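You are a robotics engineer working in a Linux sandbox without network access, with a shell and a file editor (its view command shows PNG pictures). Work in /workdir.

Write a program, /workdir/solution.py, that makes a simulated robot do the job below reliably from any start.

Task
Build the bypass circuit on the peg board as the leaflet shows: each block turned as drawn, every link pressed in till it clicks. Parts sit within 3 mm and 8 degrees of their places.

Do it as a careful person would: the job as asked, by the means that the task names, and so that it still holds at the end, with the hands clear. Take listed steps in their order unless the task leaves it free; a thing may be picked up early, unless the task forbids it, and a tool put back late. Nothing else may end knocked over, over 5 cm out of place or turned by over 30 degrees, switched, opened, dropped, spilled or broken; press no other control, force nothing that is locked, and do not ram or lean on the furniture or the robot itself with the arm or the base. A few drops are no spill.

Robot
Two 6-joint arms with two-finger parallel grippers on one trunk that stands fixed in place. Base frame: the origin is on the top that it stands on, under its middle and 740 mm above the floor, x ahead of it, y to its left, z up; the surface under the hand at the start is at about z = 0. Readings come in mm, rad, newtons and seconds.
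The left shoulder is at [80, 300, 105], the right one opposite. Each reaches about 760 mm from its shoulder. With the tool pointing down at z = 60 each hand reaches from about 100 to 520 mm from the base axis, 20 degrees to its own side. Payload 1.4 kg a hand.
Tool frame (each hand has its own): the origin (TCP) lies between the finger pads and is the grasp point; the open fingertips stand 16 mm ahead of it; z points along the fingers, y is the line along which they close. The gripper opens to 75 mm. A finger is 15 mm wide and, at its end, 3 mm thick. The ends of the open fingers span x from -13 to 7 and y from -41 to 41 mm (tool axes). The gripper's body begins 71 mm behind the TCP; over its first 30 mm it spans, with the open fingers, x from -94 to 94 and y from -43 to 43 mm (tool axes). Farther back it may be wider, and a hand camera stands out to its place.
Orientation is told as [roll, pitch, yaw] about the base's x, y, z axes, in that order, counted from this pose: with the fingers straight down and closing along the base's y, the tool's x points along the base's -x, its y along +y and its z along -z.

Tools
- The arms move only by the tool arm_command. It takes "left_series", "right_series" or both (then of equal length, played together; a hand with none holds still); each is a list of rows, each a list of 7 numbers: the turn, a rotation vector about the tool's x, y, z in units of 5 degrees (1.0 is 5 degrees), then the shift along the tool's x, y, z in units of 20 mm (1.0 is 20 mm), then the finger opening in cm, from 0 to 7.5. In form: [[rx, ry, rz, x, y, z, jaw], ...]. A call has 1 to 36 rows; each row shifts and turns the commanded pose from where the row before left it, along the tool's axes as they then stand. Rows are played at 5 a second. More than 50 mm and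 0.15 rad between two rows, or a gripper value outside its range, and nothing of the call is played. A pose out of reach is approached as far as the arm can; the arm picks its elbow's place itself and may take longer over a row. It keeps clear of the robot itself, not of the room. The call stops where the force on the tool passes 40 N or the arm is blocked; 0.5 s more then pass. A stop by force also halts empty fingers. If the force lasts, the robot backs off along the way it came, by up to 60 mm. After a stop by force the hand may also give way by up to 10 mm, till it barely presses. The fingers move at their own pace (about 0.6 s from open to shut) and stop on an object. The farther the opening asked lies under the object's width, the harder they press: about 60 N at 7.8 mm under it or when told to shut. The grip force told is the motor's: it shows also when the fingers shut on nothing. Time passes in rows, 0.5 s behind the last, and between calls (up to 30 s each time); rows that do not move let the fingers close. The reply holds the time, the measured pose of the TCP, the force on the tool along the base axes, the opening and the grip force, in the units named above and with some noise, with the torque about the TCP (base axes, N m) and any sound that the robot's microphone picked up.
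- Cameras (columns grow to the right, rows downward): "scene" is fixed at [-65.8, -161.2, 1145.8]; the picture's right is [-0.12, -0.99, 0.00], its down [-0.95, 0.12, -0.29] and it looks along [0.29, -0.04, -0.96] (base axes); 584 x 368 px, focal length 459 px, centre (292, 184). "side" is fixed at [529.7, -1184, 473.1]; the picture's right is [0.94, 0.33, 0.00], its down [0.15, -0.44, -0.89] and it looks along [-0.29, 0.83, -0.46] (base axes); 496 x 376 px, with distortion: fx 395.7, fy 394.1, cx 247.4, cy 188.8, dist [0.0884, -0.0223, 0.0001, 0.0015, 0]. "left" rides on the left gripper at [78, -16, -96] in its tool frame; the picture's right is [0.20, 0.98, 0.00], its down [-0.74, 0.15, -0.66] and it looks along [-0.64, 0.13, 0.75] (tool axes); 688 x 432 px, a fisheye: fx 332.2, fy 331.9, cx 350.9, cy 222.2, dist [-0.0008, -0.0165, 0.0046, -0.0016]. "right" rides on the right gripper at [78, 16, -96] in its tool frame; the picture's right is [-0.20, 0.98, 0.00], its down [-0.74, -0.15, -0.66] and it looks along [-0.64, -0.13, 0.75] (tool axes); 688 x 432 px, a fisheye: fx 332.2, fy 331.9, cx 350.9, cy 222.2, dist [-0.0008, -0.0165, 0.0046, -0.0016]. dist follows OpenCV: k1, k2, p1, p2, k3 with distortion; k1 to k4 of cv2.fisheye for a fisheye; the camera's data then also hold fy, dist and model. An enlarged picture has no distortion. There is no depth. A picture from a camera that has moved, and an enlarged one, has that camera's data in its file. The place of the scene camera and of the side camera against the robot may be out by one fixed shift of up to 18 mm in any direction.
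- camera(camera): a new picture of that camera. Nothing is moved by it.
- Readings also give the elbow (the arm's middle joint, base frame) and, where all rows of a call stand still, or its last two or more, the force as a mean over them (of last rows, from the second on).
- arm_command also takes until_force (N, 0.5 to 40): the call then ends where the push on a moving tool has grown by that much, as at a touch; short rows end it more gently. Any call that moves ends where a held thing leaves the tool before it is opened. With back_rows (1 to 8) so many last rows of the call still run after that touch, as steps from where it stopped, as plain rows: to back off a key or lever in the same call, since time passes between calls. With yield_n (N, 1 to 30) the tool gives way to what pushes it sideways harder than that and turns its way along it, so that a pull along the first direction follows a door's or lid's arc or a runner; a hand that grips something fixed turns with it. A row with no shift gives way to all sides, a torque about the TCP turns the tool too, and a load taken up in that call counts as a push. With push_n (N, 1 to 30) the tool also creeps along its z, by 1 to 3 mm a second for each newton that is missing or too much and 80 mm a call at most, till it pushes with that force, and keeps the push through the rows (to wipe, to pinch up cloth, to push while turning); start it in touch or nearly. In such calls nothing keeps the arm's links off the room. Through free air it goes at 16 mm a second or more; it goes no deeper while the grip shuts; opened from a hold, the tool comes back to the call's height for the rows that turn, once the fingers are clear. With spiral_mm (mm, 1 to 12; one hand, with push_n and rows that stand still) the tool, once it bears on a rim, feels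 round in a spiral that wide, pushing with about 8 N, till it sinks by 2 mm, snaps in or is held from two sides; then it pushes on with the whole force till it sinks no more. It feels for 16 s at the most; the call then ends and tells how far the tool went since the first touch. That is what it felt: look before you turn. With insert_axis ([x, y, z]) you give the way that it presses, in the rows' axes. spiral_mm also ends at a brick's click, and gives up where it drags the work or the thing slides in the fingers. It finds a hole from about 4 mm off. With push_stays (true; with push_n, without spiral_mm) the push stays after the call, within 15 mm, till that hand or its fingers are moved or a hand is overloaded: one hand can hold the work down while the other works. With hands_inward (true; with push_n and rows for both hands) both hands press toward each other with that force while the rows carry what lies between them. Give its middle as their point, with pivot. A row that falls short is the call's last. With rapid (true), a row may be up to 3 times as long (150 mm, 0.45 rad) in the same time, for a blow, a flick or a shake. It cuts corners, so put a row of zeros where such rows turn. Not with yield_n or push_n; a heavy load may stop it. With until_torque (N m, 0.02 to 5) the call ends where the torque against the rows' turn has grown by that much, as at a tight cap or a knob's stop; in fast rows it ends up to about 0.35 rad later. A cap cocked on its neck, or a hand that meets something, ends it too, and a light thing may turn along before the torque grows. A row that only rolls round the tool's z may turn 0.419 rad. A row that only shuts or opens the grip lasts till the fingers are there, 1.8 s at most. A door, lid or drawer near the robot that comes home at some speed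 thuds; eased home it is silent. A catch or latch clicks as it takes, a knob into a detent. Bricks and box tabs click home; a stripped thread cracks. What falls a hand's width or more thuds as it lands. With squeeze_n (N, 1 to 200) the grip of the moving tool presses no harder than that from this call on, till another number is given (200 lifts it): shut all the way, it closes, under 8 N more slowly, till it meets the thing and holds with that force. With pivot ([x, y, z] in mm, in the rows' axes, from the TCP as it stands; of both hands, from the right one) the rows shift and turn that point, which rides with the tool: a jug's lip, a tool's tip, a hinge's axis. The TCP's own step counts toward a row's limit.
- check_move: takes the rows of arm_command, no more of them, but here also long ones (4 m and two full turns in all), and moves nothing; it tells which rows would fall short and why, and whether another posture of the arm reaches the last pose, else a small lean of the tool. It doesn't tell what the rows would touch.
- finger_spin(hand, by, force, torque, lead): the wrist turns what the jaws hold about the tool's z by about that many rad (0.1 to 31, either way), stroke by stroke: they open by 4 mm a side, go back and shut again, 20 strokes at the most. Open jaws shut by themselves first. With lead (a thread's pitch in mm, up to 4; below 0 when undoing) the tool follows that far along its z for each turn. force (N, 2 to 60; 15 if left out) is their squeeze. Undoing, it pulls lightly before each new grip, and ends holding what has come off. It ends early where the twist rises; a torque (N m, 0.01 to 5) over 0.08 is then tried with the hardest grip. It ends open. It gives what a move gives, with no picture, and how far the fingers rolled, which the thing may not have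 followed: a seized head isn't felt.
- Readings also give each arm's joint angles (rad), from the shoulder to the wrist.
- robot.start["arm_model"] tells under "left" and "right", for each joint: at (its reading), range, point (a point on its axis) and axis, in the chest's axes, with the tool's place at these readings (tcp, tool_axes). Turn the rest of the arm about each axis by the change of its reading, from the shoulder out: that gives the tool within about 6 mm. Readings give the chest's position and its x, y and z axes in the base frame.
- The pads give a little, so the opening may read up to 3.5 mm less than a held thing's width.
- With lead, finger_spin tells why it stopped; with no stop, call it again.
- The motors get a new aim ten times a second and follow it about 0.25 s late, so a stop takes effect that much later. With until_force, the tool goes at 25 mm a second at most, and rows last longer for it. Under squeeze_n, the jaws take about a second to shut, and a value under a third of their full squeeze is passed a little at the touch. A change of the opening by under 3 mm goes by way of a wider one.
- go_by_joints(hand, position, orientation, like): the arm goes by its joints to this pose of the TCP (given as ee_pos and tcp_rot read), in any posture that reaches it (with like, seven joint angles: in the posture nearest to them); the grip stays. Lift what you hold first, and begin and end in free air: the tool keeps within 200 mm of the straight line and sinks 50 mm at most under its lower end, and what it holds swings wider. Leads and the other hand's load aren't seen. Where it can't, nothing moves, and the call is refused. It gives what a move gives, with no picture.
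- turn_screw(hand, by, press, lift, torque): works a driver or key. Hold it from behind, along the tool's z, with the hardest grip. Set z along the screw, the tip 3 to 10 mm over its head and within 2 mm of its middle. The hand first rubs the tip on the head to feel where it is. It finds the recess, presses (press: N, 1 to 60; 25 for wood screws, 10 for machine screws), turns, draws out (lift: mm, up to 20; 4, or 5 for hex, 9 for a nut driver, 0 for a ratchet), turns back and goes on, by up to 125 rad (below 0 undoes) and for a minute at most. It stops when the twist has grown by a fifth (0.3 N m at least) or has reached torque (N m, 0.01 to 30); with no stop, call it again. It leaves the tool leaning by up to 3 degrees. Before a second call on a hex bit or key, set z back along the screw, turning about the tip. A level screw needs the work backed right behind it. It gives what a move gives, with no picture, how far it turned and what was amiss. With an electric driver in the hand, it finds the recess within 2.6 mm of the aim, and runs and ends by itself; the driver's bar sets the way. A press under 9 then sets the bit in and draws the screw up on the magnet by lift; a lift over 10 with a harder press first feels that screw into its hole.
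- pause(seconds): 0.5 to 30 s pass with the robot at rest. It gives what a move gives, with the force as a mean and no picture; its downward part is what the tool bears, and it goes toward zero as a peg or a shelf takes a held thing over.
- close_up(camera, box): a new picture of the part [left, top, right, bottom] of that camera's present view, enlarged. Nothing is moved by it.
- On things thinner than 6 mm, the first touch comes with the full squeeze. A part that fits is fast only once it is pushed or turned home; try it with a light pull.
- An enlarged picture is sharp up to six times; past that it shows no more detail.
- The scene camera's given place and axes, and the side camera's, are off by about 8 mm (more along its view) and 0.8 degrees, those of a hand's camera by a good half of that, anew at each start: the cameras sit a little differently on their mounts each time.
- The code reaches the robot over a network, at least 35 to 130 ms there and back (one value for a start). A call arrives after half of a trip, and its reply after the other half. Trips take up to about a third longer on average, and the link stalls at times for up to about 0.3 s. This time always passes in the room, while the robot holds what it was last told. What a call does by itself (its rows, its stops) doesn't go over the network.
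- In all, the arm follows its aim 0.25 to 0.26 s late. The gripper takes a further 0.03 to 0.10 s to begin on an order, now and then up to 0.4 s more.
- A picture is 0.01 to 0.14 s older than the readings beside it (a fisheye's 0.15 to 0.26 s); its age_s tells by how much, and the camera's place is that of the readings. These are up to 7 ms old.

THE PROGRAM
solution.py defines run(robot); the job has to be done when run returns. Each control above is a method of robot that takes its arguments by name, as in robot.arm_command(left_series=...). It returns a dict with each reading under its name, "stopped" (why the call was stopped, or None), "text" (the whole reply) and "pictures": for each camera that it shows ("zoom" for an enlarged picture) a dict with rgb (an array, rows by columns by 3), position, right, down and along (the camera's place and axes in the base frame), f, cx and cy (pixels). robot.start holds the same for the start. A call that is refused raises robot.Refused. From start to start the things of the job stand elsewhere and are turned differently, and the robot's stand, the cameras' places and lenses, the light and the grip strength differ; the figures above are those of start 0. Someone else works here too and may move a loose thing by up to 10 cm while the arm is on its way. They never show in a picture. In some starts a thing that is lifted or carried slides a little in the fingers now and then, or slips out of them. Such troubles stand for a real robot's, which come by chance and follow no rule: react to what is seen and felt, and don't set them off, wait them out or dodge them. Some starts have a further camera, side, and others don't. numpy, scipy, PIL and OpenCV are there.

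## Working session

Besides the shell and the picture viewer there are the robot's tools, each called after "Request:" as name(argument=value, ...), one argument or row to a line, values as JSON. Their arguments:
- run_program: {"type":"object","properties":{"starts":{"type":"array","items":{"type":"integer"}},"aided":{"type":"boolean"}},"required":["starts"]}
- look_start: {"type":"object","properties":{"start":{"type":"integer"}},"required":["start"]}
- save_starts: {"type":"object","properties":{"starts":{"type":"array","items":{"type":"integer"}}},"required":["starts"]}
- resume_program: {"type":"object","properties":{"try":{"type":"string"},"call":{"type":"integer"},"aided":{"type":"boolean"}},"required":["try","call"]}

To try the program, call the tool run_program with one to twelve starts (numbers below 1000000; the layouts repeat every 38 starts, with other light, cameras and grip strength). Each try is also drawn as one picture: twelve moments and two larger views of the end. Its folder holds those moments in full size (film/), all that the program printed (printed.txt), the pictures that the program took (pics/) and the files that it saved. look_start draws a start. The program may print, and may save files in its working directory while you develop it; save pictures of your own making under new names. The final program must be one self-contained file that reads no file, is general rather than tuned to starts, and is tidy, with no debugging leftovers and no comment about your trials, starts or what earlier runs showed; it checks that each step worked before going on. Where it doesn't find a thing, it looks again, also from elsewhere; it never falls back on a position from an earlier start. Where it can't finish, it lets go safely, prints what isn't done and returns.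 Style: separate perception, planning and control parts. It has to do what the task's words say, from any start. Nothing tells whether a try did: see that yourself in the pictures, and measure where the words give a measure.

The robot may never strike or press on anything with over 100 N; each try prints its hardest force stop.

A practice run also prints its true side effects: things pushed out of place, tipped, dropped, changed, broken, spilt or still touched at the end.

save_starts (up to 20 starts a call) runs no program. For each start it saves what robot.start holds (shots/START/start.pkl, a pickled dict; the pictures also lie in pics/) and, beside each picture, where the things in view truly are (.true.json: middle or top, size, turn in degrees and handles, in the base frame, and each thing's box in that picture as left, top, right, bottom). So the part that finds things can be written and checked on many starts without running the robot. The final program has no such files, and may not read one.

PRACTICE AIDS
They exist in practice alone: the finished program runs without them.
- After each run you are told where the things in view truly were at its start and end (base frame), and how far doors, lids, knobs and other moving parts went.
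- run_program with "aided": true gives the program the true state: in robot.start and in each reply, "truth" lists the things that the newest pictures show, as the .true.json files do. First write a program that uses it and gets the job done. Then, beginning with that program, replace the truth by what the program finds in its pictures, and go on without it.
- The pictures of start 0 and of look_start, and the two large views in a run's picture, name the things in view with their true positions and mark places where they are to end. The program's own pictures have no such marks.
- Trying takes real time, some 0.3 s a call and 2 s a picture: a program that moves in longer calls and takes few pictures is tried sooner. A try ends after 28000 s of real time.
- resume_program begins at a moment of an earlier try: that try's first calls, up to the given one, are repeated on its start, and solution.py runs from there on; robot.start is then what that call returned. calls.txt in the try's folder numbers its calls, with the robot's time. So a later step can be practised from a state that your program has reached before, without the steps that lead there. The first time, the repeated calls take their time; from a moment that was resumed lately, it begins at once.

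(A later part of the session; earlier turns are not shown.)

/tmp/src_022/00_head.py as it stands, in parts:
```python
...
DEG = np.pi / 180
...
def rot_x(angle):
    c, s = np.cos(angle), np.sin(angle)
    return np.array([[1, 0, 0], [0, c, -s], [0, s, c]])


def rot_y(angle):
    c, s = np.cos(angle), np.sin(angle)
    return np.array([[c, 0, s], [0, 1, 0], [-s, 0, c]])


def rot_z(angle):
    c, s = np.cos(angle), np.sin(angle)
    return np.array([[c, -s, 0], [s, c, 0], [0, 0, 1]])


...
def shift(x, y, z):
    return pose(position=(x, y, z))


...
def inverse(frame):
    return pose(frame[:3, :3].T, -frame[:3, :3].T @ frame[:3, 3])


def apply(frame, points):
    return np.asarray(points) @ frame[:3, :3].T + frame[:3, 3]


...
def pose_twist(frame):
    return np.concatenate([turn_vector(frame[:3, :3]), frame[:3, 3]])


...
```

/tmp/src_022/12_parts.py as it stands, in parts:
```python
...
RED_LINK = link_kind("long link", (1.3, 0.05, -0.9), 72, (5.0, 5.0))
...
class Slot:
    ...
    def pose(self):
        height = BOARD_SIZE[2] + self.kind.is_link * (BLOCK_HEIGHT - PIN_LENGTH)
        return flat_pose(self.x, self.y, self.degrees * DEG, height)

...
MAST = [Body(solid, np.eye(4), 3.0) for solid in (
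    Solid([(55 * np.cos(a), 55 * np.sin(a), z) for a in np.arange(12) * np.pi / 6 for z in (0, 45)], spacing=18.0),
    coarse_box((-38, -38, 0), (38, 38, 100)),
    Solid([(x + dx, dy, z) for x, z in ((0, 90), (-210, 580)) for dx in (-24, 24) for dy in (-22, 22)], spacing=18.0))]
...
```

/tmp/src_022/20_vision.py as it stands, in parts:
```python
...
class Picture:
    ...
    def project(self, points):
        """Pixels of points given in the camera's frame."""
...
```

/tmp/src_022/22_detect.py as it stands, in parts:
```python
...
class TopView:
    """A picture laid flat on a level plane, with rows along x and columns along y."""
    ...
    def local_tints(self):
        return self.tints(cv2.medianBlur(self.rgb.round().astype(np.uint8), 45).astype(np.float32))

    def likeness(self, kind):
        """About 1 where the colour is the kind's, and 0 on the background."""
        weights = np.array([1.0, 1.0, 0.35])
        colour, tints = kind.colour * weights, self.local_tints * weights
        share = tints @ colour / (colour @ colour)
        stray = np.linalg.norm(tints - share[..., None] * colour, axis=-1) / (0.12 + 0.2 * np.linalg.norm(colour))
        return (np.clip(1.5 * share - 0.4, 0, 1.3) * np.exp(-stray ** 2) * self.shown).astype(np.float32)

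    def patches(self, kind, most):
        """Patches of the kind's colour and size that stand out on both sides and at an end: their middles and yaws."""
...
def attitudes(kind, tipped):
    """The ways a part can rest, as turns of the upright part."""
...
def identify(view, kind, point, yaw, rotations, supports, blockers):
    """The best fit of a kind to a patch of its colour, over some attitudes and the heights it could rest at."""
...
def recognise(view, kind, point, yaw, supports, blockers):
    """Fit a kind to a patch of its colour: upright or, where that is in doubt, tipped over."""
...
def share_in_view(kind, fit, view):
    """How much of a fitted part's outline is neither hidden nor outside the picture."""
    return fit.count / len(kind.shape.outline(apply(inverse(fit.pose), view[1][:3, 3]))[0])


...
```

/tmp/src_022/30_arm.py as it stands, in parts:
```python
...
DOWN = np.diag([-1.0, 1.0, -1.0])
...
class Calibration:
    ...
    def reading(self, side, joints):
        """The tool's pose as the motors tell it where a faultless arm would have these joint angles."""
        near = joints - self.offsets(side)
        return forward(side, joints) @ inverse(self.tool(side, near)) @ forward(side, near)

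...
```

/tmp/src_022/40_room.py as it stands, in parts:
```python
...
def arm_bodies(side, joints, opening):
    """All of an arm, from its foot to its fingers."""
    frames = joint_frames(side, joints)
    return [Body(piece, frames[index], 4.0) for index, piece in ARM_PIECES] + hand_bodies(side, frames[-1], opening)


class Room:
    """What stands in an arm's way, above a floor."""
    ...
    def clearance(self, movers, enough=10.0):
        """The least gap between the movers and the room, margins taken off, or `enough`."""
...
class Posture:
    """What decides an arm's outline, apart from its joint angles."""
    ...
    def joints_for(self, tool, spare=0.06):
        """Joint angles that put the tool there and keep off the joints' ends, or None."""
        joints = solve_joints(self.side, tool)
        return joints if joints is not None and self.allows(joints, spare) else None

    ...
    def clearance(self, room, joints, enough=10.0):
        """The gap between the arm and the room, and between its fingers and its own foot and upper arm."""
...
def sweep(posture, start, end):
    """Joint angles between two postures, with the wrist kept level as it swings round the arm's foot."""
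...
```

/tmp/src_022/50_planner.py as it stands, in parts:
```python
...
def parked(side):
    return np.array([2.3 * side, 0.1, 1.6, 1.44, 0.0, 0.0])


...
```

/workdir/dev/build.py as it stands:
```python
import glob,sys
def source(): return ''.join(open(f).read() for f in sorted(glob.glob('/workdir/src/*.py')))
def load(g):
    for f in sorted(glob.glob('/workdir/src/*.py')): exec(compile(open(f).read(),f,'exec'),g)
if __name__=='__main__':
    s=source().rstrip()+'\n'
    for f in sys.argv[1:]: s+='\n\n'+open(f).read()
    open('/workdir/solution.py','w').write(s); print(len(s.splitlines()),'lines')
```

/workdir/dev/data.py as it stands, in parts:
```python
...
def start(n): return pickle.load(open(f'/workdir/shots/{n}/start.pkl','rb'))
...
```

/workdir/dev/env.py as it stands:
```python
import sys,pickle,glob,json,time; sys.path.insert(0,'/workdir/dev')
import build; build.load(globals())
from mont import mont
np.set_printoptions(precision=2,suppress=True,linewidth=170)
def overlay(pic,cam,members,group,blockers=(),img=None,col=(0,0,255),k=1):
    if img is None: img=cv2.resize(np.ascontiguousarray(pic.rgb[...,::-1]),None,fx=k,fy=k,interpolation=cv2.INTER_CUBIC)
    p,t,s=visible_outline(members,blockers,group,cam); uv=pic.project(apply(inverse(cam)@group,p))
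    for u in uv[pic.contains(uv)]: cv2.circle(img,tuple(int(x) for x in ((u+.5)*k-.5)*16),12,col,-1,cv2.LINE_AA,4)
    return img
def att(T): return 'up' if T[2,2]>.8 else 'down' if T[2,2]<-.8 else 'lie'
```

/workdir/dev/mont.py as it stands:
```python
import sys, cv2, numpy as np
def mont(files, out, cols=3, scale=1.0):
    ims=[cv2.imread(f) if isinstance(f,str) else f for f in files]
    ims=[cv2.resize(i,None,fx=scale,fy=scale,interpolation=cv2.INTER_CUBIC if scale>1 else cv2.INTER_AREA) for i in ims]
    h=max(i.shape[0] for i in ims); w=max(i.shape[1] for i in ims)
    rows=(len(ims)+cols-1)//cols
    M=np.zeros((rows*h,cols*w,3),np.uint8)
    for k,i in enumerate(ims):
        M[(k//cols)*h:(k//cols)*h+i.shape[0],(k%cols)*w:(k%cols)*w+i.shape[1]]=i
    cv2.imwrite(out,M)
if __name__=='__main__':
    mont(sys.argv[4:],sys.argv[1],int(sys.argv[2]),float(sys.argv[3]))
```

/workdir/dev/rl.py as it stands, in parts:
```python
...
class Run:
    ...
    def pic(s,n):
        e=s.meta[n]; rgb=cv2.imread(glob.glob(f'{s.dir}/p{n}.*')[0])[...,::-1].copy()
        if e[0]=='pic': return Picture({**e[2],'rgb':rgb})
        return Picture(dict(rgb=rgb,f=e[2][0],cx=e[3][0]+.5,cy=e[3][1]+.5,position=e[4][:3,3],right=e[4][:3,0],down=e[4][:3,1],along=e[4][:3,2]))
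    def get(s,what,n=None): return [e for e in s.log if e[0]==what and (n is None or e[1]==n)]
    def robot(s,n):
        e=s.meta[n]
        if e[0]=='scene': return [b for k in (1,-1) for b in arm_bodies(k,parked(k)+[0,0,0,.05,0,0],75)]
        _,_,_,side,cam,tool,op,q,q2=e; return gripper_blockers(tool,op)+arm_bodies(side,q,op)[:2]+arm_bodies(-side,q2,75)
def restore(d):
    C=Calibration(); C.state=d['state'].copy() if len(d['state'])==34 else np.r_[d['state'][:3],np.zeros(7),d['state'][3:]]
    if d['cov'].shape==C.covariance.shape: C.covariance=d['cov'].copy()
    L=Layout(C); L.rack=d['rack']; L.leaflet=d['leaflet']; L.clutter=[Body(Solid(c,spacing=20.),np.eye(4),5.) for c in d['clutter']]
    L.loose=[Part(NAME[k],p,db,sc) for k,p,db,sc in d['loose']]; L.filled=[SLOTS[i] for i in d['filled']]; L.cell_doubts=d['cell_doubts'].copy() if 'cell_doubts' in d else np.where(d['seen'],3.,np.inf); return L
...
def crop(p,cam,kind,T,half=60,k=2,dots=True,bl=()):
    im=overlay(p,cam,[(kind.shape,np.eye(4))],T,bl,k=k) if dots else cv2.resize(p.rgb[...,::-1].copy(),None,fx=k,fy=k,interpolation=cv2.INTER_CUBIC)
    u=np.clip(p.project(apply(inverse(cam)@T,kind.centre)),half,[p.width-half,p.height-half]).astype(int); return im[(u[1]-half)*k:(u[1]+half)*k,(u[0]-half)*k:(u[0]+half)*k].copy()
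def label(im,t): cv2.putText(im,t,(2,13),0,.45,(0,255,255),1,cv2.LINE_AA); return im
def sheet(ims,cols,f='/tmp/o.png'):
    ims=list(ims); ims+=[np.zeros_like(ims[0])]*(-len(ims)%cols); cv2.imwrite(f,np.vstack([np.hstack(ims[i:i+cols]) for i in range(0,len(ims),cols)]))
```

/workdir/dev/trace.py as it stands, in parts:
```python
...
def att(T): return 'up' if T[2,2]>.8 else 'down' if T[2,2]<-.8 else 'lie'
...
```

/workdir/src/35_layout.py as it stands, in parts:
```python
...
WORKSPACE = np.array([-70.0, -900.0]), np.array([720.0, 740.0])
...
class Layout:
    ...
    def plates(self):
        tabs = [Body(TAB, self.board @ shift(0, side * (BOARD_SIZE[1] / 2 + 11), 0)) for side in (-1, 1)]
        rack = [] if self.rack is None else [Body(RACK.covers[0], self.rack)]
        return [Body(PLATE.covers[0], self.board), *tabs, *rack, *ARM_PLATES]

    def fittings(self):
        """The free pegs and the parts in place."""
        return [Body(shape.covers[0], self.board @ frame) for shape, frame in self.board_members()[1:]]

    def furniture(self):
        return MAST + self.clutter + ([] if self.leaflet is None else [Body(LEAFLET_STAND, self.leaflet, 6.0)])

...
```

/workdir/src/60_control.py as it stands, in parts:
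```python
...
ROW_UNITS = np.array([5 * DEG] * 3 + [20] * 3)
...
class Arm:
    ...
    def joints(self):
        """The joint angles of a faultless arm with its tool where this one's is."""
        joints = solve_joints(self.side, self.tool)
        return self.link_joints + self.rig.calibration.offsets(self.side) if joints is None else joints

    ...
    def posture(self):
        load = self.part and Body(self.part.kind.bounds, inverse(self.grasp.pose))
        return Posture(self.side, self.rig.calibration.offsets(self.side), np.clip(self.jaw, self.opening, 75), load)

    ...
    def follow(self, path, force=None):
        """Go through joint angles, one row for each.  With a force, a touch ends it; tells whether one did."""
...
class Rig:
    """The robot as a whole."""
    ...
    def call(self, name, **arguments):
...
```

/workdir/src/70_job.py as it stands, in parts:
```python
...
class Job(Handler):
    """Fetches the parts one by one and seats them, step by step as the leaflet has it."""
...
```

View /tmp/o.png

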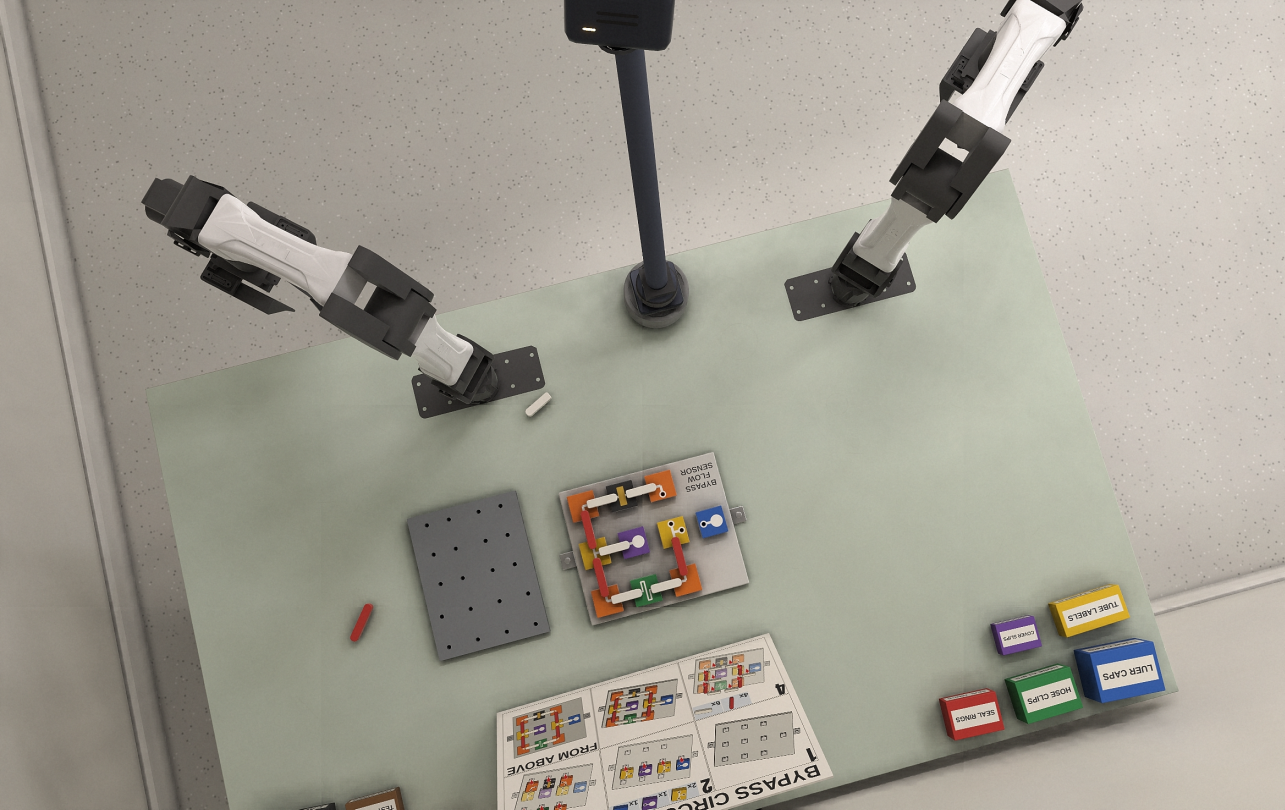

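```bash
cd /workdir/dev; export OMP_NUM_THREADS=1; cat > /tmp/d1.py <<'EOF'
import sys; sys.path.insert(0,'/workdir/dev')
from rl import *
np.set_printoptions(precision=1,suppress=True,linewidth=200)
r=Run('023_start12')
for n in (25,909):
    e=r.get('before',n)[0]; L=restore(e[5]); view=(r.pic(n),e[2]); robot=r.robot(n)
    screens=robot+L.furniture()+L.fittings()
    top=TopView(view,*WORKSPACE,16.,screens)
    print(n,'clutter',[b.solid.corners[:,:2].mean(0) for b in L.clutter], 'rack',L.rack[:2,3])
    for p,yaw in top.patches(RED_LINK,6):
        f=recognise(view,RED_LINK,p,yaw,L.plates()+L.fittings(),screens+L.plates())
        print(p,yaw/DEG,'%.2f %.2f %.0f'%(f.support,f.firmness,f.score),share_in_view(RED_LINK,f,view),apply(f.pose,RED_LINK.centre),att(f.pose))
    u=np.array([361,622])/.55; 
    k=np.linalg.norm(view[0].project(apply(inverse(view[1]),top.points.reshape(-1,3)))-u,axis=1).argmin(); k=np.unravel_index(k,top.shown.shape); print(top.points[k],top.shown[k],top.likeness(RED_LINK)[k],top.local_tints[k],RED_LINK.colour)
EOF
python3 /tmp/d1.py
```

```text
25 clutter [array([722.9, 426.6]), array([648.6, 382.3]), array([640.8, 499.5])] rack [ 348.8 -367.5]
[ 372. -550.   16.] 140.0 0.62 0.45 72 1.0 [ 372.3 -552.6    5.8] lie
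[ 186. -466.   16.] 80.0 0.89 0.55 211 1.0 [ 185.4 -467.    12.5] up
[ 214. -250.   16.] 0.0 0.87 0.66 197 1.0 [ 215.  -249.5   12.4] up
[132. -84.  16.] 150.0 0.91 0.70 223 1.0 [132.2 -84.   12.5] up
[ 176. -496.   16.] 70.0 0.54 0.04 18 1.0 [ 181.2 -483.8   12.4] up
[ 398. -570.   16.] 140.0 0.31 0.08 -105 1.0 [ 388.8 -562.6   12.5] up
[ 372. -550.   16.] True 0.84804314 [ 1.1 -0.  -0.7] (1.3, 0.05, -0.9)
909 clutter [array([723.1, 426.9]), array([648.9, 383.1]), array([642.5, 502.2])] rack [ 348.8 -367.5]
[ 372. -550.   16.] 140.0 0.61 0.44 68 1.0 [ 372.3 -552.6    5.8] lie
[ 398. -570.   16.] 140.0 0.33 0.03 -92 1.0 [ 388.7 -562.5   12.5] up
[ 346. -532.   16.] 150.0 0.32 0.11 -102 1.0 [ 355.5 -537.    12.5] up
[ 372. -550.   16.] True 0.87066954 [ 1.1 -0.  -0.7] (1.3, 0.05, -0.9)
```

```bash
cd /workdir/dev; export OMP_NUM_THREADS=1; cat > /tmp/d1.py <<'EOF'
import sys; sys.path.insert(0,'/workdir/dev')
from rl import *
np.set_printoptions(precision=1,suppress=True,linewidth=200)
r=Run('023_start12'); n=25
e=r.get('before',n)[0]; L=restore(e[5]); view=(r.pic(n),e[2]); robot=r.robot(n)
screens=robot+L.furniture()+L.fittings()
ims=[]; p=np.array([372.,-550,16]); 
for rot in attitudes(RED_LINK,False)+attitudes(RED_LINK,True):
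    f=identify(view,RED_LINK,p,140*DEG,[rot],L.plates(),screens)
    if not ims: ims.append(crop(*view,RED_LINK,f.pose,50,3,False))
    ims.append(label(crop(*view,RED_LINK,f.pose,50,3),'%.2f %.2f %.0f %s'%(f.support,f.firmness,f.score,att(f.pose))))
f=identify(view,RED_LINK,np.array([186.,-466,16]),80*DEG,[np.eye(3)],L.plates(),screens); ims.append(crop(*view,RED_LINK,f.pose,50,3))
sheet(ims,3)
EOF
python3 /tmp/d1.py
```

```text
(no output)
```

View /tmp/o.png

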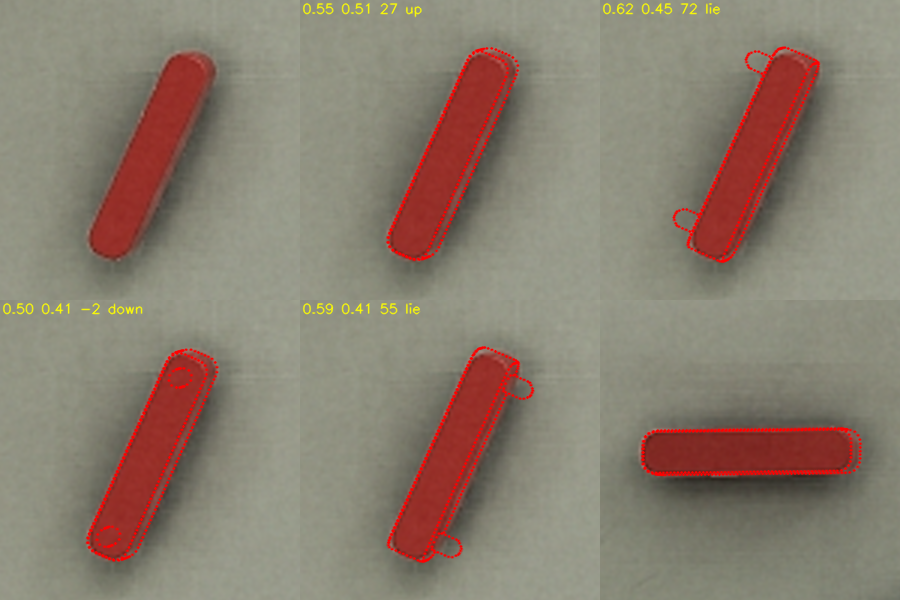

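```bash
cd /workdir/dev; grep -n "MAST\b" -A8 ../src/12_parts.py | head -40; grep -B3 -A3 "robot's body" ../runs/022_start0/out.txt | cut -c1-170 | head -12; python3 -c "
import pickle
D=pickle.load(open('/workdir/runs/016_start0/chk.pkl','rb'))
print({d[2][:330] for d in D[:6]})"
cat > exp5.py <<'EOF'
import pickle,time
def run(robot):
    job=Job(Rig(robot)); rig=job.rig; D=[]; rg=np.random.default_rng(int(robot.start['left_ee_pos'][0]*10))
    for arm in job.arms.values():
        drawn_in = np.array([arm.joints[0], -0.35, 2.0, 1.45, 0.0, 0.0])
        arm.follow(sweep(arm.posture, arm.joints, drawn_in) + sweep(arm.posture, drawn_in, parked(arm.side)))
    for side in (1,-1):
        arm=job.arms[side]; q=np.array([-0.7*side,0.3,1.5,1.3,0,0]); arm.follow(sweep(arm.posture,arm.joints,q)); rig.call('pause',seconds=1)
        for centre in ((60,-300*side),(0,0),(60,300*side)):
            n=0
            while n<(320 if centre[1]*side<0 else 170):
                a=rg.uniform(-2.2,2.2); r=rg.uniform(55,200); d=np.array([np.cos(a),np.sin(a),0]); p=np.array([*centre,rg.uniform(10,80)])+r*d
                T=pose(rot_z(rg.uniform(0,6.3))@rot_x(rg.normal(0,.15))@rot_y(rg.uniform(-.8,.8))@DOWN,p)
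                if p[0]<-60: continue
                q=arm.posture.joints_for(T,0.03); A=shift(*(70*d+[60,0,40]))@T
                if q is None or arm.posture.joints_for(A,0.03) is None: continue
                bodies=MAST+arm_bodies(-side,job.arms[-side].motor_joints,75)
                if Room(bodies).clearance(arm_bodies(side,q,50)[2:],10)<-12 or arm.posture.clearance(Room(bodies[:1]),q,10)<-12: continue
                S=rig.calibration.reading(side,arm.joints); rows=[[*map(float,pose_twist(inverse(u)@v)/ROW_UNITS),5.] for u,v in ((S,A),(A,T))]
                try: t=robot.check_move(**{arm.name+'_series':rows})['text']
                except robot.Refused as e: t='row 1 refused '+str(e)
                D.append((side,centre,q,T,job.arms[-side].motor_joints,t)); n+=1
        arm.follow(sweep(arm.posture,arm.joints,parked(side)))
    pickle.dump(D,open('chk.pkl','wb'))
EOF
python3 build.py exp5.py
```

```text
140:MAST = [Body(solid, np.eye(4), 3.0) for solid in (
141-    Solid([(55 * np.cos(a), 55 * np.sin(a), z) for a in np.arange(12) * np.pi / 6 for z in (0, 45)], spacing=18.0),
142-    coarse_box((-38, -38, 0), (38, 38, 100)),
143-    Solid([(x + dx, dy, z) for x, z in ((0, 90), (-210, 580)) for dx in (-24, 24) for dy in (-22, 22)], spacing=18.0))]
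144-ARM_PLATES = [Body(coarse_box((-38, -102, 0), (38, 102, 4)), shift(60, 300 * side, 0)) for side in (-1, 1)]
145-
146-# A finger in the tool's frame, with y counted outward from half the opening.
147-FINGER_SECTIONS = [  # z, least x, most x, least y, most y
148-    (16, -7, 6, -0.2, 2.8), (-11, -30, 6.2, 0.9, 7.6), (-46, -66, 6.2, 2.2, 22.5), (-62, -66, 6.2, 2.2, 26)]
 263  428  SETDOWN [ 350. -150.    0.] up
 266  429   load p265 39.4 m [-0.  0.  0.  0. -0.  0.]
 272  438  plan 0s 4 ('R', 'elb(20,-162,9 up -113 s195)', 'axis', 1, 'g0.0 c1.3 care0')
 274  446    ! short row 6 (row 6: the arm would meet the robot's body; short by 17.0 mm and 0.0 rad)
 275  446    ! short row 1 (row 1: the arm would meet the robot's body; short by 20.0 mm and 0.017 rad)
 276  447    ! short row 1 (row 1: the arm would meet the robot's body; short by 20.0 mm and 0.017 rad)
 276  447  RECOVER the right arm fell short [(74.9, array([-111. ,  483.9,  157. ])), (74.9, array([  17.9, -168.1,   74.4]))]
 278  449  plan 0s 4 ('R', 'elb(20,-162,9 up -113 s195)', 'axis', 1, 'g0.0 c0.3 care0')
 279  450    ! short row 1 (row 1: the arm would meet the robot's body; short by 20.0 mm and 0.017 rad)
 280  451    ! short row 1 (row 1: the arm would meet the robot's body; short by 19.0 mm and 0.017 rad)
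 281  452    ! short row 1 (row 1: the arm would meet the robot's body; short by 19.0 mm and 0.017 rad)
 281  452  RECOVER the right arm fell short [(74.9, array([-111. ,  483.9,  157. ])), (74.9, array([  18. , -168.2,   74.2]))]
{'every row is in reach', "left hand would fall short: row 2 (row 2: the arm would meet the robot's body; short by 18.0 mm and 0.0 rad; no clear posture reaches the last pose from here; it does with the tool turned by [0.0, 0.471, 0.227] rad about the base axes)"}
2366 lines
```

Request:
run_program(
  starts=[12],
  aided=true,
)

```text
start 12: the program ran to its end; ended at 222 s after 1338 calls; force stops 0; side effects: none; picture: runs/024_start12/film.png
truly, at the start (base frame, mm): inlet block middle [33.0, 108.0, 9.0], turned -130.0 degrees; outlet block middle [385.0, 277.0, 9.0], turned 59.0 degrees; tee block middle [279.0, 143.0, 9.0], turned -159.0 degrees; tee block middle [526.0, 159.0, 9.0], turned 9.0 degrees; coil block middle [118.0, 51.0, 9.0], turned 136.0 degrees; sensor block middle [401.0, 153.0, 9.0], turned -83.0 degrees; elbow block middle [366.0, 85.0, 9.0], turned -43.0 degrees; elbow block middle [535.0, 252.0, 9.0], turned -11.0 degrees; elbow block middle [261.0, 273.0, 9.0], turned -172.0 degrees; elbow block middle [481.0, 83.0, 9.0], turned 112.0 degrees; short link middle [134.0, -36.0, 9.0], turned 8.0 degrees; short link middle [497.0, -425.0, 9.0], turned 95.0 degrees; short link middle [204.0, -203.0, 9.0], turned -12.0 degrees; short link middle [287.0, -264.0, 9.0], turned -16.0 degrees; short link middle [517.0, -504.0, 9.0], turned -91.0 degrees; short link middle [120.0, -219.0, 9.0], turned -63.0 degrees
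truly, at the end (base frame, mm): inlet block middle [33.0, 108.0, 9.0], turned -130.0 degrees; outlet block middle [385.0, 277.0, 9.0], turned 59.0 degrees; tee block middle [279.0, 143.0, 9.0], turned -159.0 degrees; tee block middle [526.0, 159.0, 9.0], turned 9.0 degrees; coil block middle [118.0, 51.0, 9.0], turned 136.0 degrees; sensor block middle [401.0, 153.0, 9.0], turned -83.0 degrees; elbow block middle [366.0, 85.0, 9.0], turned -43.0 degrees; elbow block middle [535.0, 252.0, 9.0], turned -11.0 degrees; elbow block middle [261.0, 273.0, 9.0], turned -172.0 degrees; elbow block middle [481.0, 83.0, 9.0], turned 112.0 degrees; short link middle [134.0, -36.0, 9.0], turned 8.0 degrees; short link middle [497.0, -425.0, 9.0], turned 95.0 degrees; short link middle [204.0, -203.0, 9.0], turned -12.0 degrees; short link middle [287.0, -264.0, 9.0], turned -16.0 degrees; short link middle [517.0, -504.0, 9.0], turned -91.0 degrees; short link middle [120.0, -219.0, 9.0], turned -63.0 degrees
```

```bash
cd /workdir/dev; export OMP_NUM_THREADS=1; python3 build.py trace.py; cat > selfm3.py <<'EOF'
from env import *
import re
D=[d for d in pickle.load(open('/workdir/runs/024_start12/chk.pkl','rb')) if 'row 1' not in d[5]]
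print(len(D),collections.Counter(re.sub(r'[-\d.]+','#',d[5])[:70] for d in D))
for name,sel in (('other',lambda d:d[1][1]*d[0]<0),('mast',lambda d:d[1][1]==0),('own',lambda d:d[1][1]*d[0]>0)):
    E=[d for d in D if sel(d) and ('every' in d[5] or 'body' in d[5] or 'other' in d[5])]; ok=np.array(['every row' in d[5] for d in E]); print(name,len(E),ok.mean())
    g=[]
    for side,c,q,T,q2,t in E:
        g.append(Posture(side,np.zeros(6),50.).clearance(Room(MAST+arm_bodies(-side,q2,75)),q,80))
    g=np.array(g)
    for lo,hi in ((-20,0),(0,5),(5,10),(10,20),(20,30),(30,40),(40,60),(60,99)):
        m=(g>=lo)&(g<hi); print('  gap',lo,hi,m.sum(),'ok %.2f'%ok[m].mean() if m.any() else '')
EOF
python3 selfm3.py
```

```text
2426 lines
1142 Counter({'every row is in reach': 775, 'right hand would fall short: row # (row #: the arm would meet the robo': 191, 'left hand would fall short: row # (row #: the arm would meet the robot': 166, 'left hand would fall short: row # (row #: the arm would meet the other': 6, 'right hand would fall short: row # (row #: the arm would meet the othe': 4})
other 561 0.5080213903743316
  gap -20 0 104 ok 0.19
  gap 0 5 47 ok 0.23
  gap 5 10 60 ok 0.33
  gap 10 20 111 ok 0.50
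  gap 20 30 107 ok 0.59
  gap 30 40 61 ok 0.77
  gap 40 60 48 ok 0.96
  gap 60 99 23 ok 1.00
mast 315 0.8063492063492064
  gap -20 0 83 ok 0.57
  gap 0 5 41 ok 0.68
  gap 5 10 28 ok 0.93
  gap 10 20 41 ok 0.88
  gap 20 30 39 ok 0.90
  gap 30 40 28 ok 0.96
  gap 40 60 39 ok 1.00
  gap 60 99 16 ok 1.00
own 266 0.8872180451127819
  gap -20 0 6 ok 0.50
  gap 0 5 8 ok 1.00
  gap 5 10 19 ok 0.74
  gap 10 20 46 ok 0.78
  gap 20 30 47 ok 0.85
  gap 30 40 33 ok 0.85
  gap 40 60 52 ok 1.00
  gap 60 99 55 ok 1.00
```

```bash
cd /workdir/dev; export OMP_NUM_THREADS=1; cat > selfm4.py <<'EOF'
from env import *
from scipy.optimize import minimize
np.set_printoptions(precision=0,suppress=True,linewidth=200)
D=[d for d in pickle.load(open('/workdir/runs/024_start12/chk.pkl','rb')) if 'row 1' not in d[5]]
ok=np.array(['every row' in d[5] for d in D]); M=np.diag([1,-1,1,1.])
T=np.array([d[3] if d[0]>0 else M@d[3]@M for d in D]); grp=np.array([np.sign(d[1][1]*d[0]) for d in D])
def seg(P,a,b):
    a,b=np.array(a,float),np.array(b,float); t=np.clip((P-a)@(b-a)/((b-a)@(b-a)),0,1); return np.linalg.norm(P-a-t[...,None]*(b-a),axis=-1)
def gap(x):
    S=x[8:].reshape(-1,4); C=np.einsum('nij,kj->nki',T[:,:3,:3],S[:,:3])+T[:,None,:3,3]; R=S[:,3]
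    return np.stack([seg(C,(x[5],-300,0),(x[5],-300,x[0]))-R, seg(C,(x[5],300,0),(x[5],300,x[0]))-R-x[6], seg(C,(x[3],0,0),(x[3],0,x[1]))-R-x[2], seg(C,(x[3],0,90),(x[3]-210,0,580))-R-x[4]],1)
def loss(x,t):
    g=gap(x).reshape(len(T),-1); m=-t*np.log(np.exp(-np.clip(g,-60,200)/t).sum(1)); return np.logaddexp(0,-np.where(ok,1,-1)*m/t).mean()
rg=np.random.default_rng(0)
for k in range(5):
    x=np.r_[100,80,-10,0,-40,60,0,0, 78,-16,-96,65, -20,0,0,80, -40,0,-70,110, -44,0,-150,90, -10,0,-40,90][:8+4*(3+k%3)]; x=x+rg.normal(0,5,len(x))
    for t in (4,2,1): x=minimize(loss,x,args=(t,),method='L-BFGS-B',options=dict(maxiter=200)).x
    g=gap(x); p=g.min((1,2))>0; print([((p&~ok)[grp==s].sum(),(~p&ok)[grp==s].sum()) for s in (-1,0,1)],x[:7],x[8:].reshape(-1,4).round().tolist(),np.bincount(g.min(1).argmin(1)[~p]))
EOF
time python3 selfm4.py
```

```text
[(np.int64(50), np.int64(49)), (np.int64(26), np.int64(21)), (np.int64(14), np.int64(19))] [  -8.   61.  -74.   -8. -110.   20.    2.] [[84.0, -22.0, -167.0, 152.0], [-31.0, -1.0, -7.0, 75.0], [-25.0, -1.0, -70.0, 196.0]] [ 13   0 353]
[(np.int64(50), np.int64(49)), (np.int64(26), np.int64(21)), (np.int64(14), np.int64(19))] [  -4.   61.  -74.   -8. -110.   20.    2.] [[84.0, -22.0, -167.0, 152.0], [-17.0, 3.0, 1.0, 83.0], [-25.0, -1.0, -70.0, 196.0], [-51.0, 9.0, -143.0, 95.0]] [ 13   0 353]
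[(np.int64(38), np.int64(42)), (np.int64(26), np.int64(19)), (np.int64(12), np.int64(19))] [ -10.   45.  -68.   -7. -109.   18.    2.] [[87.0, -21.0, -164.0, 149.0], [-17.0, 7.0, -5.0, 80.0], [-27.0, 3.0, -79.0, 199.0], [-44.0, 1.0, -142.0, 100.0], [-11.0, -24.0, -10.0, 148.0]] [ 11   0 184   0 176]
[(np.int64(50), np.int64(49)), (np.int64(26), np.int64(21)), (np.int64(14), np.int64(19))] [ -19.   61.  -74.   -8. -110.   20.    2.] [[84.0, -22.0, -167.0, 152.0], [-20.0, -1.0, -6.0, 81.0], [-25.0, -1.0, -70.0, 196.0]] [ 13   0 353]
[(np.int64(38), np.int64(42)), (np.int64(26), np.int64(19)), (np.int64(12), np.int64(19))] [ -13.   45.  -68.   -7. -109.   17.    2.] [[87.0, -21.0, -165.0, 149.0], [-11.0, -24.0, -10.0, 148.0], [-27.0, 3.0, -79.0, 199.0], [-45.0, 1.0, -147.0, 87.0]] [ 11 176 184]
real	0m19.421s
user	0m19.350s
sys	0m0.052s
```

```bash
cd /workdir/dev; export OMP_NUM_THREADS=1; cat > /tmp/d2.py <<'EOF'
import sys; sys.path.insert(0,'/workdir/dev')
from env import *
D=[d for d in pickle.load(open('/workdir/runs/024_start12/chk.pkl','rb')) if 'row 1' not in d[5]]
ok=np.array(['every row' in d[5] for d in D]); M=np.diag([1,-1,1,1.])
T=np.array([d[3] if d[0]>0 else M@d[3]@M for d in D])
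ims=[]
for name,p in (('tcp',(0,0,0)),('mid',(-39,0,-86)),('cam',(78,-16,-96))):
    P=T[:,:3,:3]@np.array(p,float)+T[:,:3,3]; im=np.full((400,1150,3),255,np.uint8)
    for c in ((60,300),(60,-300),(0,0)): cv2.circle(im,(575-c[1],280-c[0]),36,(0,0,0),1)
    for q,o in zip(P,ok): cv2.circle(im,(int(575-q[1]),int(280-q[0])),2,(0,160,0) if o else (0,0,255),-1)
    cv2.putText(im,name,(5,15),0,.5,(0,0,0)); ims.append(im[:360])
cv2.imwrite('/tmp/o.png',np.vstack(ims))
EOF
python3 /tmp/d2.py
```

```text
(no output)
```

View /tmp/o.png

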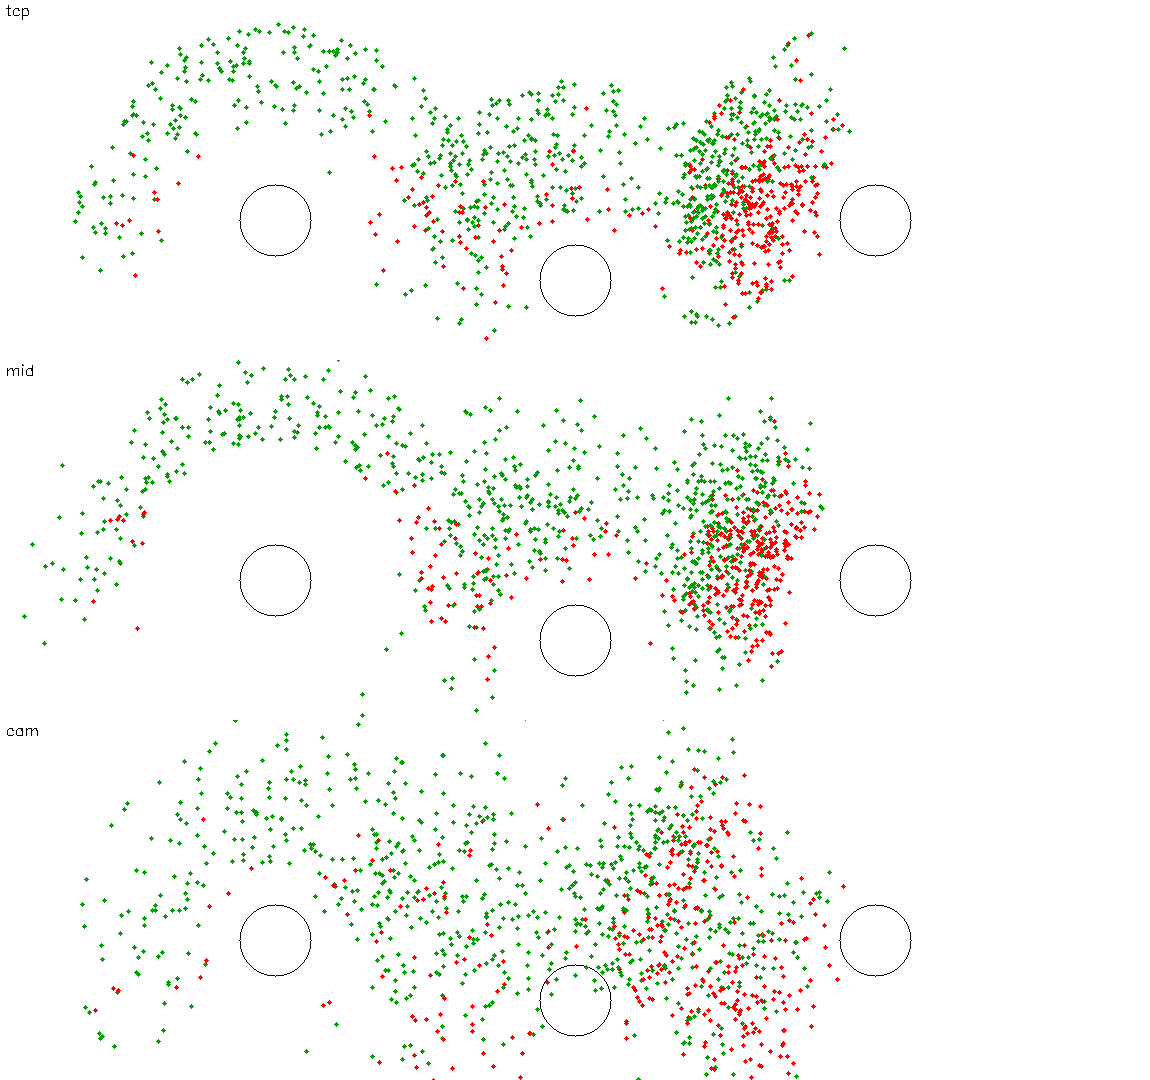

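```bash
cd /workdir/dev; export OMP_NUM_THREADS=1; cat > selfm4.py <<'EOF'
from env import *
from scipy.optimize import minimize
np.set_printoptions(precision=0,suppress=True,linewidth=200)
D=[d for d in pickle.load(open('/workdir/runs/024_start12/chk.pkl','rb')) if 'row 1' not in d[5] and 'other' not in d[5][:100]]
ok=np.array(['every row' in d[5] for d in D]); M=np.diag([1,-1,1,1.])
T=np.array([d[3] if d[0]>0 else M@d[3]@M for d in D]); grp=np.array([np.sign(d[1][1]*d[0]) for d in D])
def seg(P,a,b):
    a,b=np.array(a,float),np.array(b,float); t=np.clip((P-a)@(b-a)/((b-a)@(b-a)),0,1); return np.linalg.norm(P-a-t[...,None]*(b-a),axis=-1)
def gap(x):
    S=x[8:].reshape(-1,4); C=np.einsum('nij,kj->nki',T[:,:3,:3],S[:,:3])+T[:,None,:3,3]; R=S[:,3]; A=C.copy(); A[...,1]=abs(A[...,1])
    return np.stack([seg(A,(x[5],300-x[0],x[6]),(x[5],300+x[0],x[6]))-R, seg(A,(60,300,0),(60,300,100))-R-x[7], seg(C,(x[3],0,0),(x[3],0,x[1]))-R-x[2], seg(C,(x[3],0,90),(x[3]-210,0,580))-R-x[4]],1)
def loss(x,t):
    g=gap(x).reshape(len(T),-1); m=-t*np.log(np.exp(-np.clip(g,-60,200)/t).sum(1)); return np.logaddexp(0,-np.where(ok,1,-1)*m/t).mean()
rg=np.random.default_rng(0)
if __name__=='__main__':
  for k in range(8):
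    x=np.r_[80,60,-10,0,-40,60,20,-10, 78,-16,-96,65, -20,20,0,80, -40,0,-70,110, -20,-20,0,80, -44,0,-150,90, -10,0,-40,90][:8+4*(3+k%4)]; x=x+rg.normal(0,7,len(x))
    for t in (4,2,1): x=minimize(loss,x,args=(t,),method='L-BFGS-B',options=dict(maxiter=200)).x
    g=gap(x); p=g.min((1,2))>0; print([(int((p&~ok)[grp==s].sum()),int((~p&ok)[grp==s].sum())) for s in (-1,0,1)],x[:8],x[8:].reshape(-1,4).round().tolist(),np.bincount(g.min(1).argmin(1)[~p]))
EOF
time python3 selfm4.py
```

```text
[(28, 31), (22, 17), (8, 13)] [ 79.  55.  16.  -1. -10.  57.  53. -34.] [[82.0, -13.0, -138.0, 55.0], [-18.0, 27.0, -50.0, 80.0], [-19.0, -20.0, -50.0, 83.0]] [ 13 121 226]
[(25, 23), (20, 16), (5, 8)] [ 81.  41.  14.   1. -15.  55.  44.   5.] [[78.0, -7.0, -131.0, 63.0], [-12.0, 35.0, -26.0, 66.0], [-40.0, -8.0, -104.0, 113.0], [-6.0, -31.0, -13.0, 59.0]] [ 15 102  71 166]
[(25, 24), (17, 14), (5, 7)] [ 80.  36.  16.   0. -19.  55.  44.   5.] [[79.0, -8.0, -136.0, 66.0], [-12.0, 36.0, -25.0, 66.0], [-42.0, -6.0, -104.0, 114.0], [-6.0, -32.0, -14.0, 60.0], [3.0, -93.0, -134.0, 40.0]] [ 14  98  66 172   5]
[(24, 22), (20, 15), (5, 8)] [ 80.  42.  13.   1. -16.  55.  43.   5.] [[79.0, -7.0, -133.0, 63.0], [-12.0, 35.0, -26.0, 66.0], [-41.0, -7.0, -105.0, 114.0], [-6.0, -31.0, -13.0, 60.0], [-43.0, -6.0, -160.0, 81.0], [59.0, -33.0, -57.0, 24.0]] [ 13 100  68 168   0   4]
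[(35, 35), (23, 17), (8, 11)] [ 84.  58.   6.  -2. -19.  48.  39.   3.] [[79.0, -11.0, -134.0, 68.0], [-12.0, -1.0, -44.0, 94.0], [-38.0, -5.0, -96.0, 115.0]] [ 15 278  61]
[(25, 23), (20, 16), (5, 8)] [ 81.  41.  14.   1. -15.  55.  44.   5.] [[78.0, -7.0, -131.0, 63.0], [-12.0, 35.0, -26.0, 66.0], [-40.0, -8.0, -104.0, 113.0], [-6.0, -31.0, -13.0, 59.0]] [ 15 102  71 166]
[(22, 23), (21, 16), (5, 7)] [ 80.  41.  15.   1. -15.  56.  46. -24.] [[83.0, -11.0, -135.0, 58.0], [-12.0, 34.0, -28.0, 67.0], [-36.0, -10.0, -102.0, 113.0], [-6.0, -33.0, -13.0, 58.0], [-40.0, 1.0, -145.0, 87.0]] [ 12 102  87 154]
[(20, 23), (16, 13), (5, 8)] [ 80.  42.  14.   0. -24.  55.  44.  -6.] [[76.0, -6.0, -137.0, 73.0], [-12.0, 35.0, -26.0, 67.0], [-58.0, 5.0, -105.0, 105.0], [-5.0, -33.0, -7.0, 55.0], [6.0, -98.0, -136.0, 41.0], [-27.0, -26.0, -64.0, 84.0]] [ 15 102  24 131   3  85]
real	1m3.158s
user	1m2.817s
sys	0m0.032s
```

```bash
cd /workdir/dev; export OMP_NUM_THREADS=1; cat > /tmp/d3.py <<'EOF'
import sys; sys.path.insert(0,'/workdir/dev')
from selfm4 import *
def bx(P,lo,hi): return np.linalg.norm(np.maximum(0,np.maximum(lo-P,P-hi)),axis=-1)+np.minimum(0,np.maximum(lo-P,P-hi).max(-1))
def gap2(x):
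    S=x[8:].reshape(-1,4); C=np.einsum('nij,kj->nki',T[:,:3,:3],S[:,:3])+T[:,None,:3,3]; R=S[:,3]; A=C.copy(); A[...,1]=abs(A[...,1])
    return np.stack([bx(A,np.array([x[5]-x[7],300-x[0],-100]),np.array([x[5]+x[7],300+x[0],x[6]]))-R, bx(C,np.array([-x[2],-x[2],-100]),np.array([x[2],x[2],x[1]]))-R, seg(C,(x[3],0,90),(x[3]-210,0,580))-R-x[4]],1)
import selfm4; selfm4.gap=gap2
for k in range(4):
    x=np.r_[100,60,50,0,20,60,70,36, 78,-16,-130,35, -12,30,-25,40, -40,0,-100,80, -12,-30,-25,40, -44,0,-150,60, -5,0,0,20][:8+4*(4+k%3)]; x=x+rg.normal(0,4,len(x))
    for t in (4,2,1): x=minimize(loss,x,args=(t,),method='L-BFGS-B',options=dict(maxiter=200)).x
    g=gap2(x); p=g.min((1,2))>0; print([(int((p&~ok)[grp==s].sum()),int((~p&ok)[grp==s].sum())) for s in (-1,0,1)],x[:8],x[8:].reshape(-1,4).round().tolist(),np.bincount(g.min(1).argmin(1)[~p]))
    m=g.min((1,2)); print(np.sort(m[~ok])[::-1][:30],np.sort(m[ok])[:20])
EOF
time python3 /tmp/d3.py
```

```text
[(24, 23), (18, 12), (5, 8)] [84. 48. 16.  4. -8. 56. 50.  5.] [[82.0, -10.0, -135.0, 52.0], [-11.0, 34.0, -28.0, 61.0], [-36.0, -9.0, -101.0, 106.0], [-6.0, -34.0, -13.0, 51.0]] [ 13 101  87 152]
[18. 16. 16. 15. 15. 14. 13. 12. 11. 11. 11. 10. 10.  8.  7.  7.  6.  6.  6.  5.  5.  5.  4.  4.  4.  4.  3.  3.  3.  2.] [-31. -15. -12. -10.  -9.  -9.  -8.  -7.  -7.  -7.  -6.  -6.  -6.  -5.  -4.  -4.  -4.  -4.  -4.  -4.]
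[(24, 23), (18, 12), (5, 8)] [84. 48. 16.  4. -8. 56. 50.  5.] [[82.0, -10.0, -135.0, 52.0], [-11.0, 34.0, -28.0, 61.0], [-36.0, -9.0, -101.0, 106.0], [-6.0, -34.0, -13.0, 51.0], [-38.0, 4.0, -148.0, 53.0]] [ 13 101  87 152]
[18. 16. 16. 15. 15. 14. 13. 12. 11. 11. 11. 10. 10.  8.  7.  7.  6.  6.  6.  5.  5.  5.  4.  4.  4.  4.  3.  3.  3.  2.] [-31. -15. -12. -10.  -9.  -9.  -8.  -7.  -7.  -7.  -6.  -6.  -6.  -5.  -4.  -4.  -4.  -4.  -4.  -4.]
[(25, 23), (20, 11), (5, 8)] [ 83.  49.  13.   4. -12.  55.  48.   4.] [[81.0, -10.0, -136.0, 56.0], [-11.0, 34.0, -27.0, 63.0], [-36.0, -11.0, -101.0, 108.0], [-6.0, -34.0, -12.0, 53.0], [-143.0, 67.0, -227.0, 87.0], [1.0, -4.0, -13.0, 10.0]] [ 13  97  84 149   6]
[18. 17. 16. 15. 14. 14. 13. 12. 11. 10. 10.  9.  8.  8.  7.  6.  6.  5.  5.  5.  5.  4.  4.  4.  3.  3.  3.  2.  2.  1.] [-33. -14. -13. -12. -10. -10.  -8.  -7.  -7.  -7.  -6.  -6.  -5.  -5.  -4.  -4.  -4.  -3.  -3.  -3.]
[(24, 23), (18, 12), (5, 8)] [84. 48. 16.  4. -8. 56. 50.  5.] [[82.0, -10.0, -135.0, 52.0], [-11.0, 34.0, -28.0, 61.0], [-36.0, -9.0, -101.0, 106.0], [-6.0, -34.0, -13.0, 51.0]] [ 13 101  87 152]
[18. 16. 16. 15. 15. 14. 13. 12. 11. 11. 11. 10. 10.  8.  7.  7.  6.  6.  6.  5.  5.  5.  4.  4.  4.  4.  3.  3.  3.  2.] [-31. -15. -12. -10.  -9.  -9.  -8.  -7.  -7.  -7.  -6.  -6.  -6.  -5.  -4.  -4.  -4.  -4.  -4.  -4.]
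real	0m29.851s
user	0m29.778s
sys	0m0.040s
```

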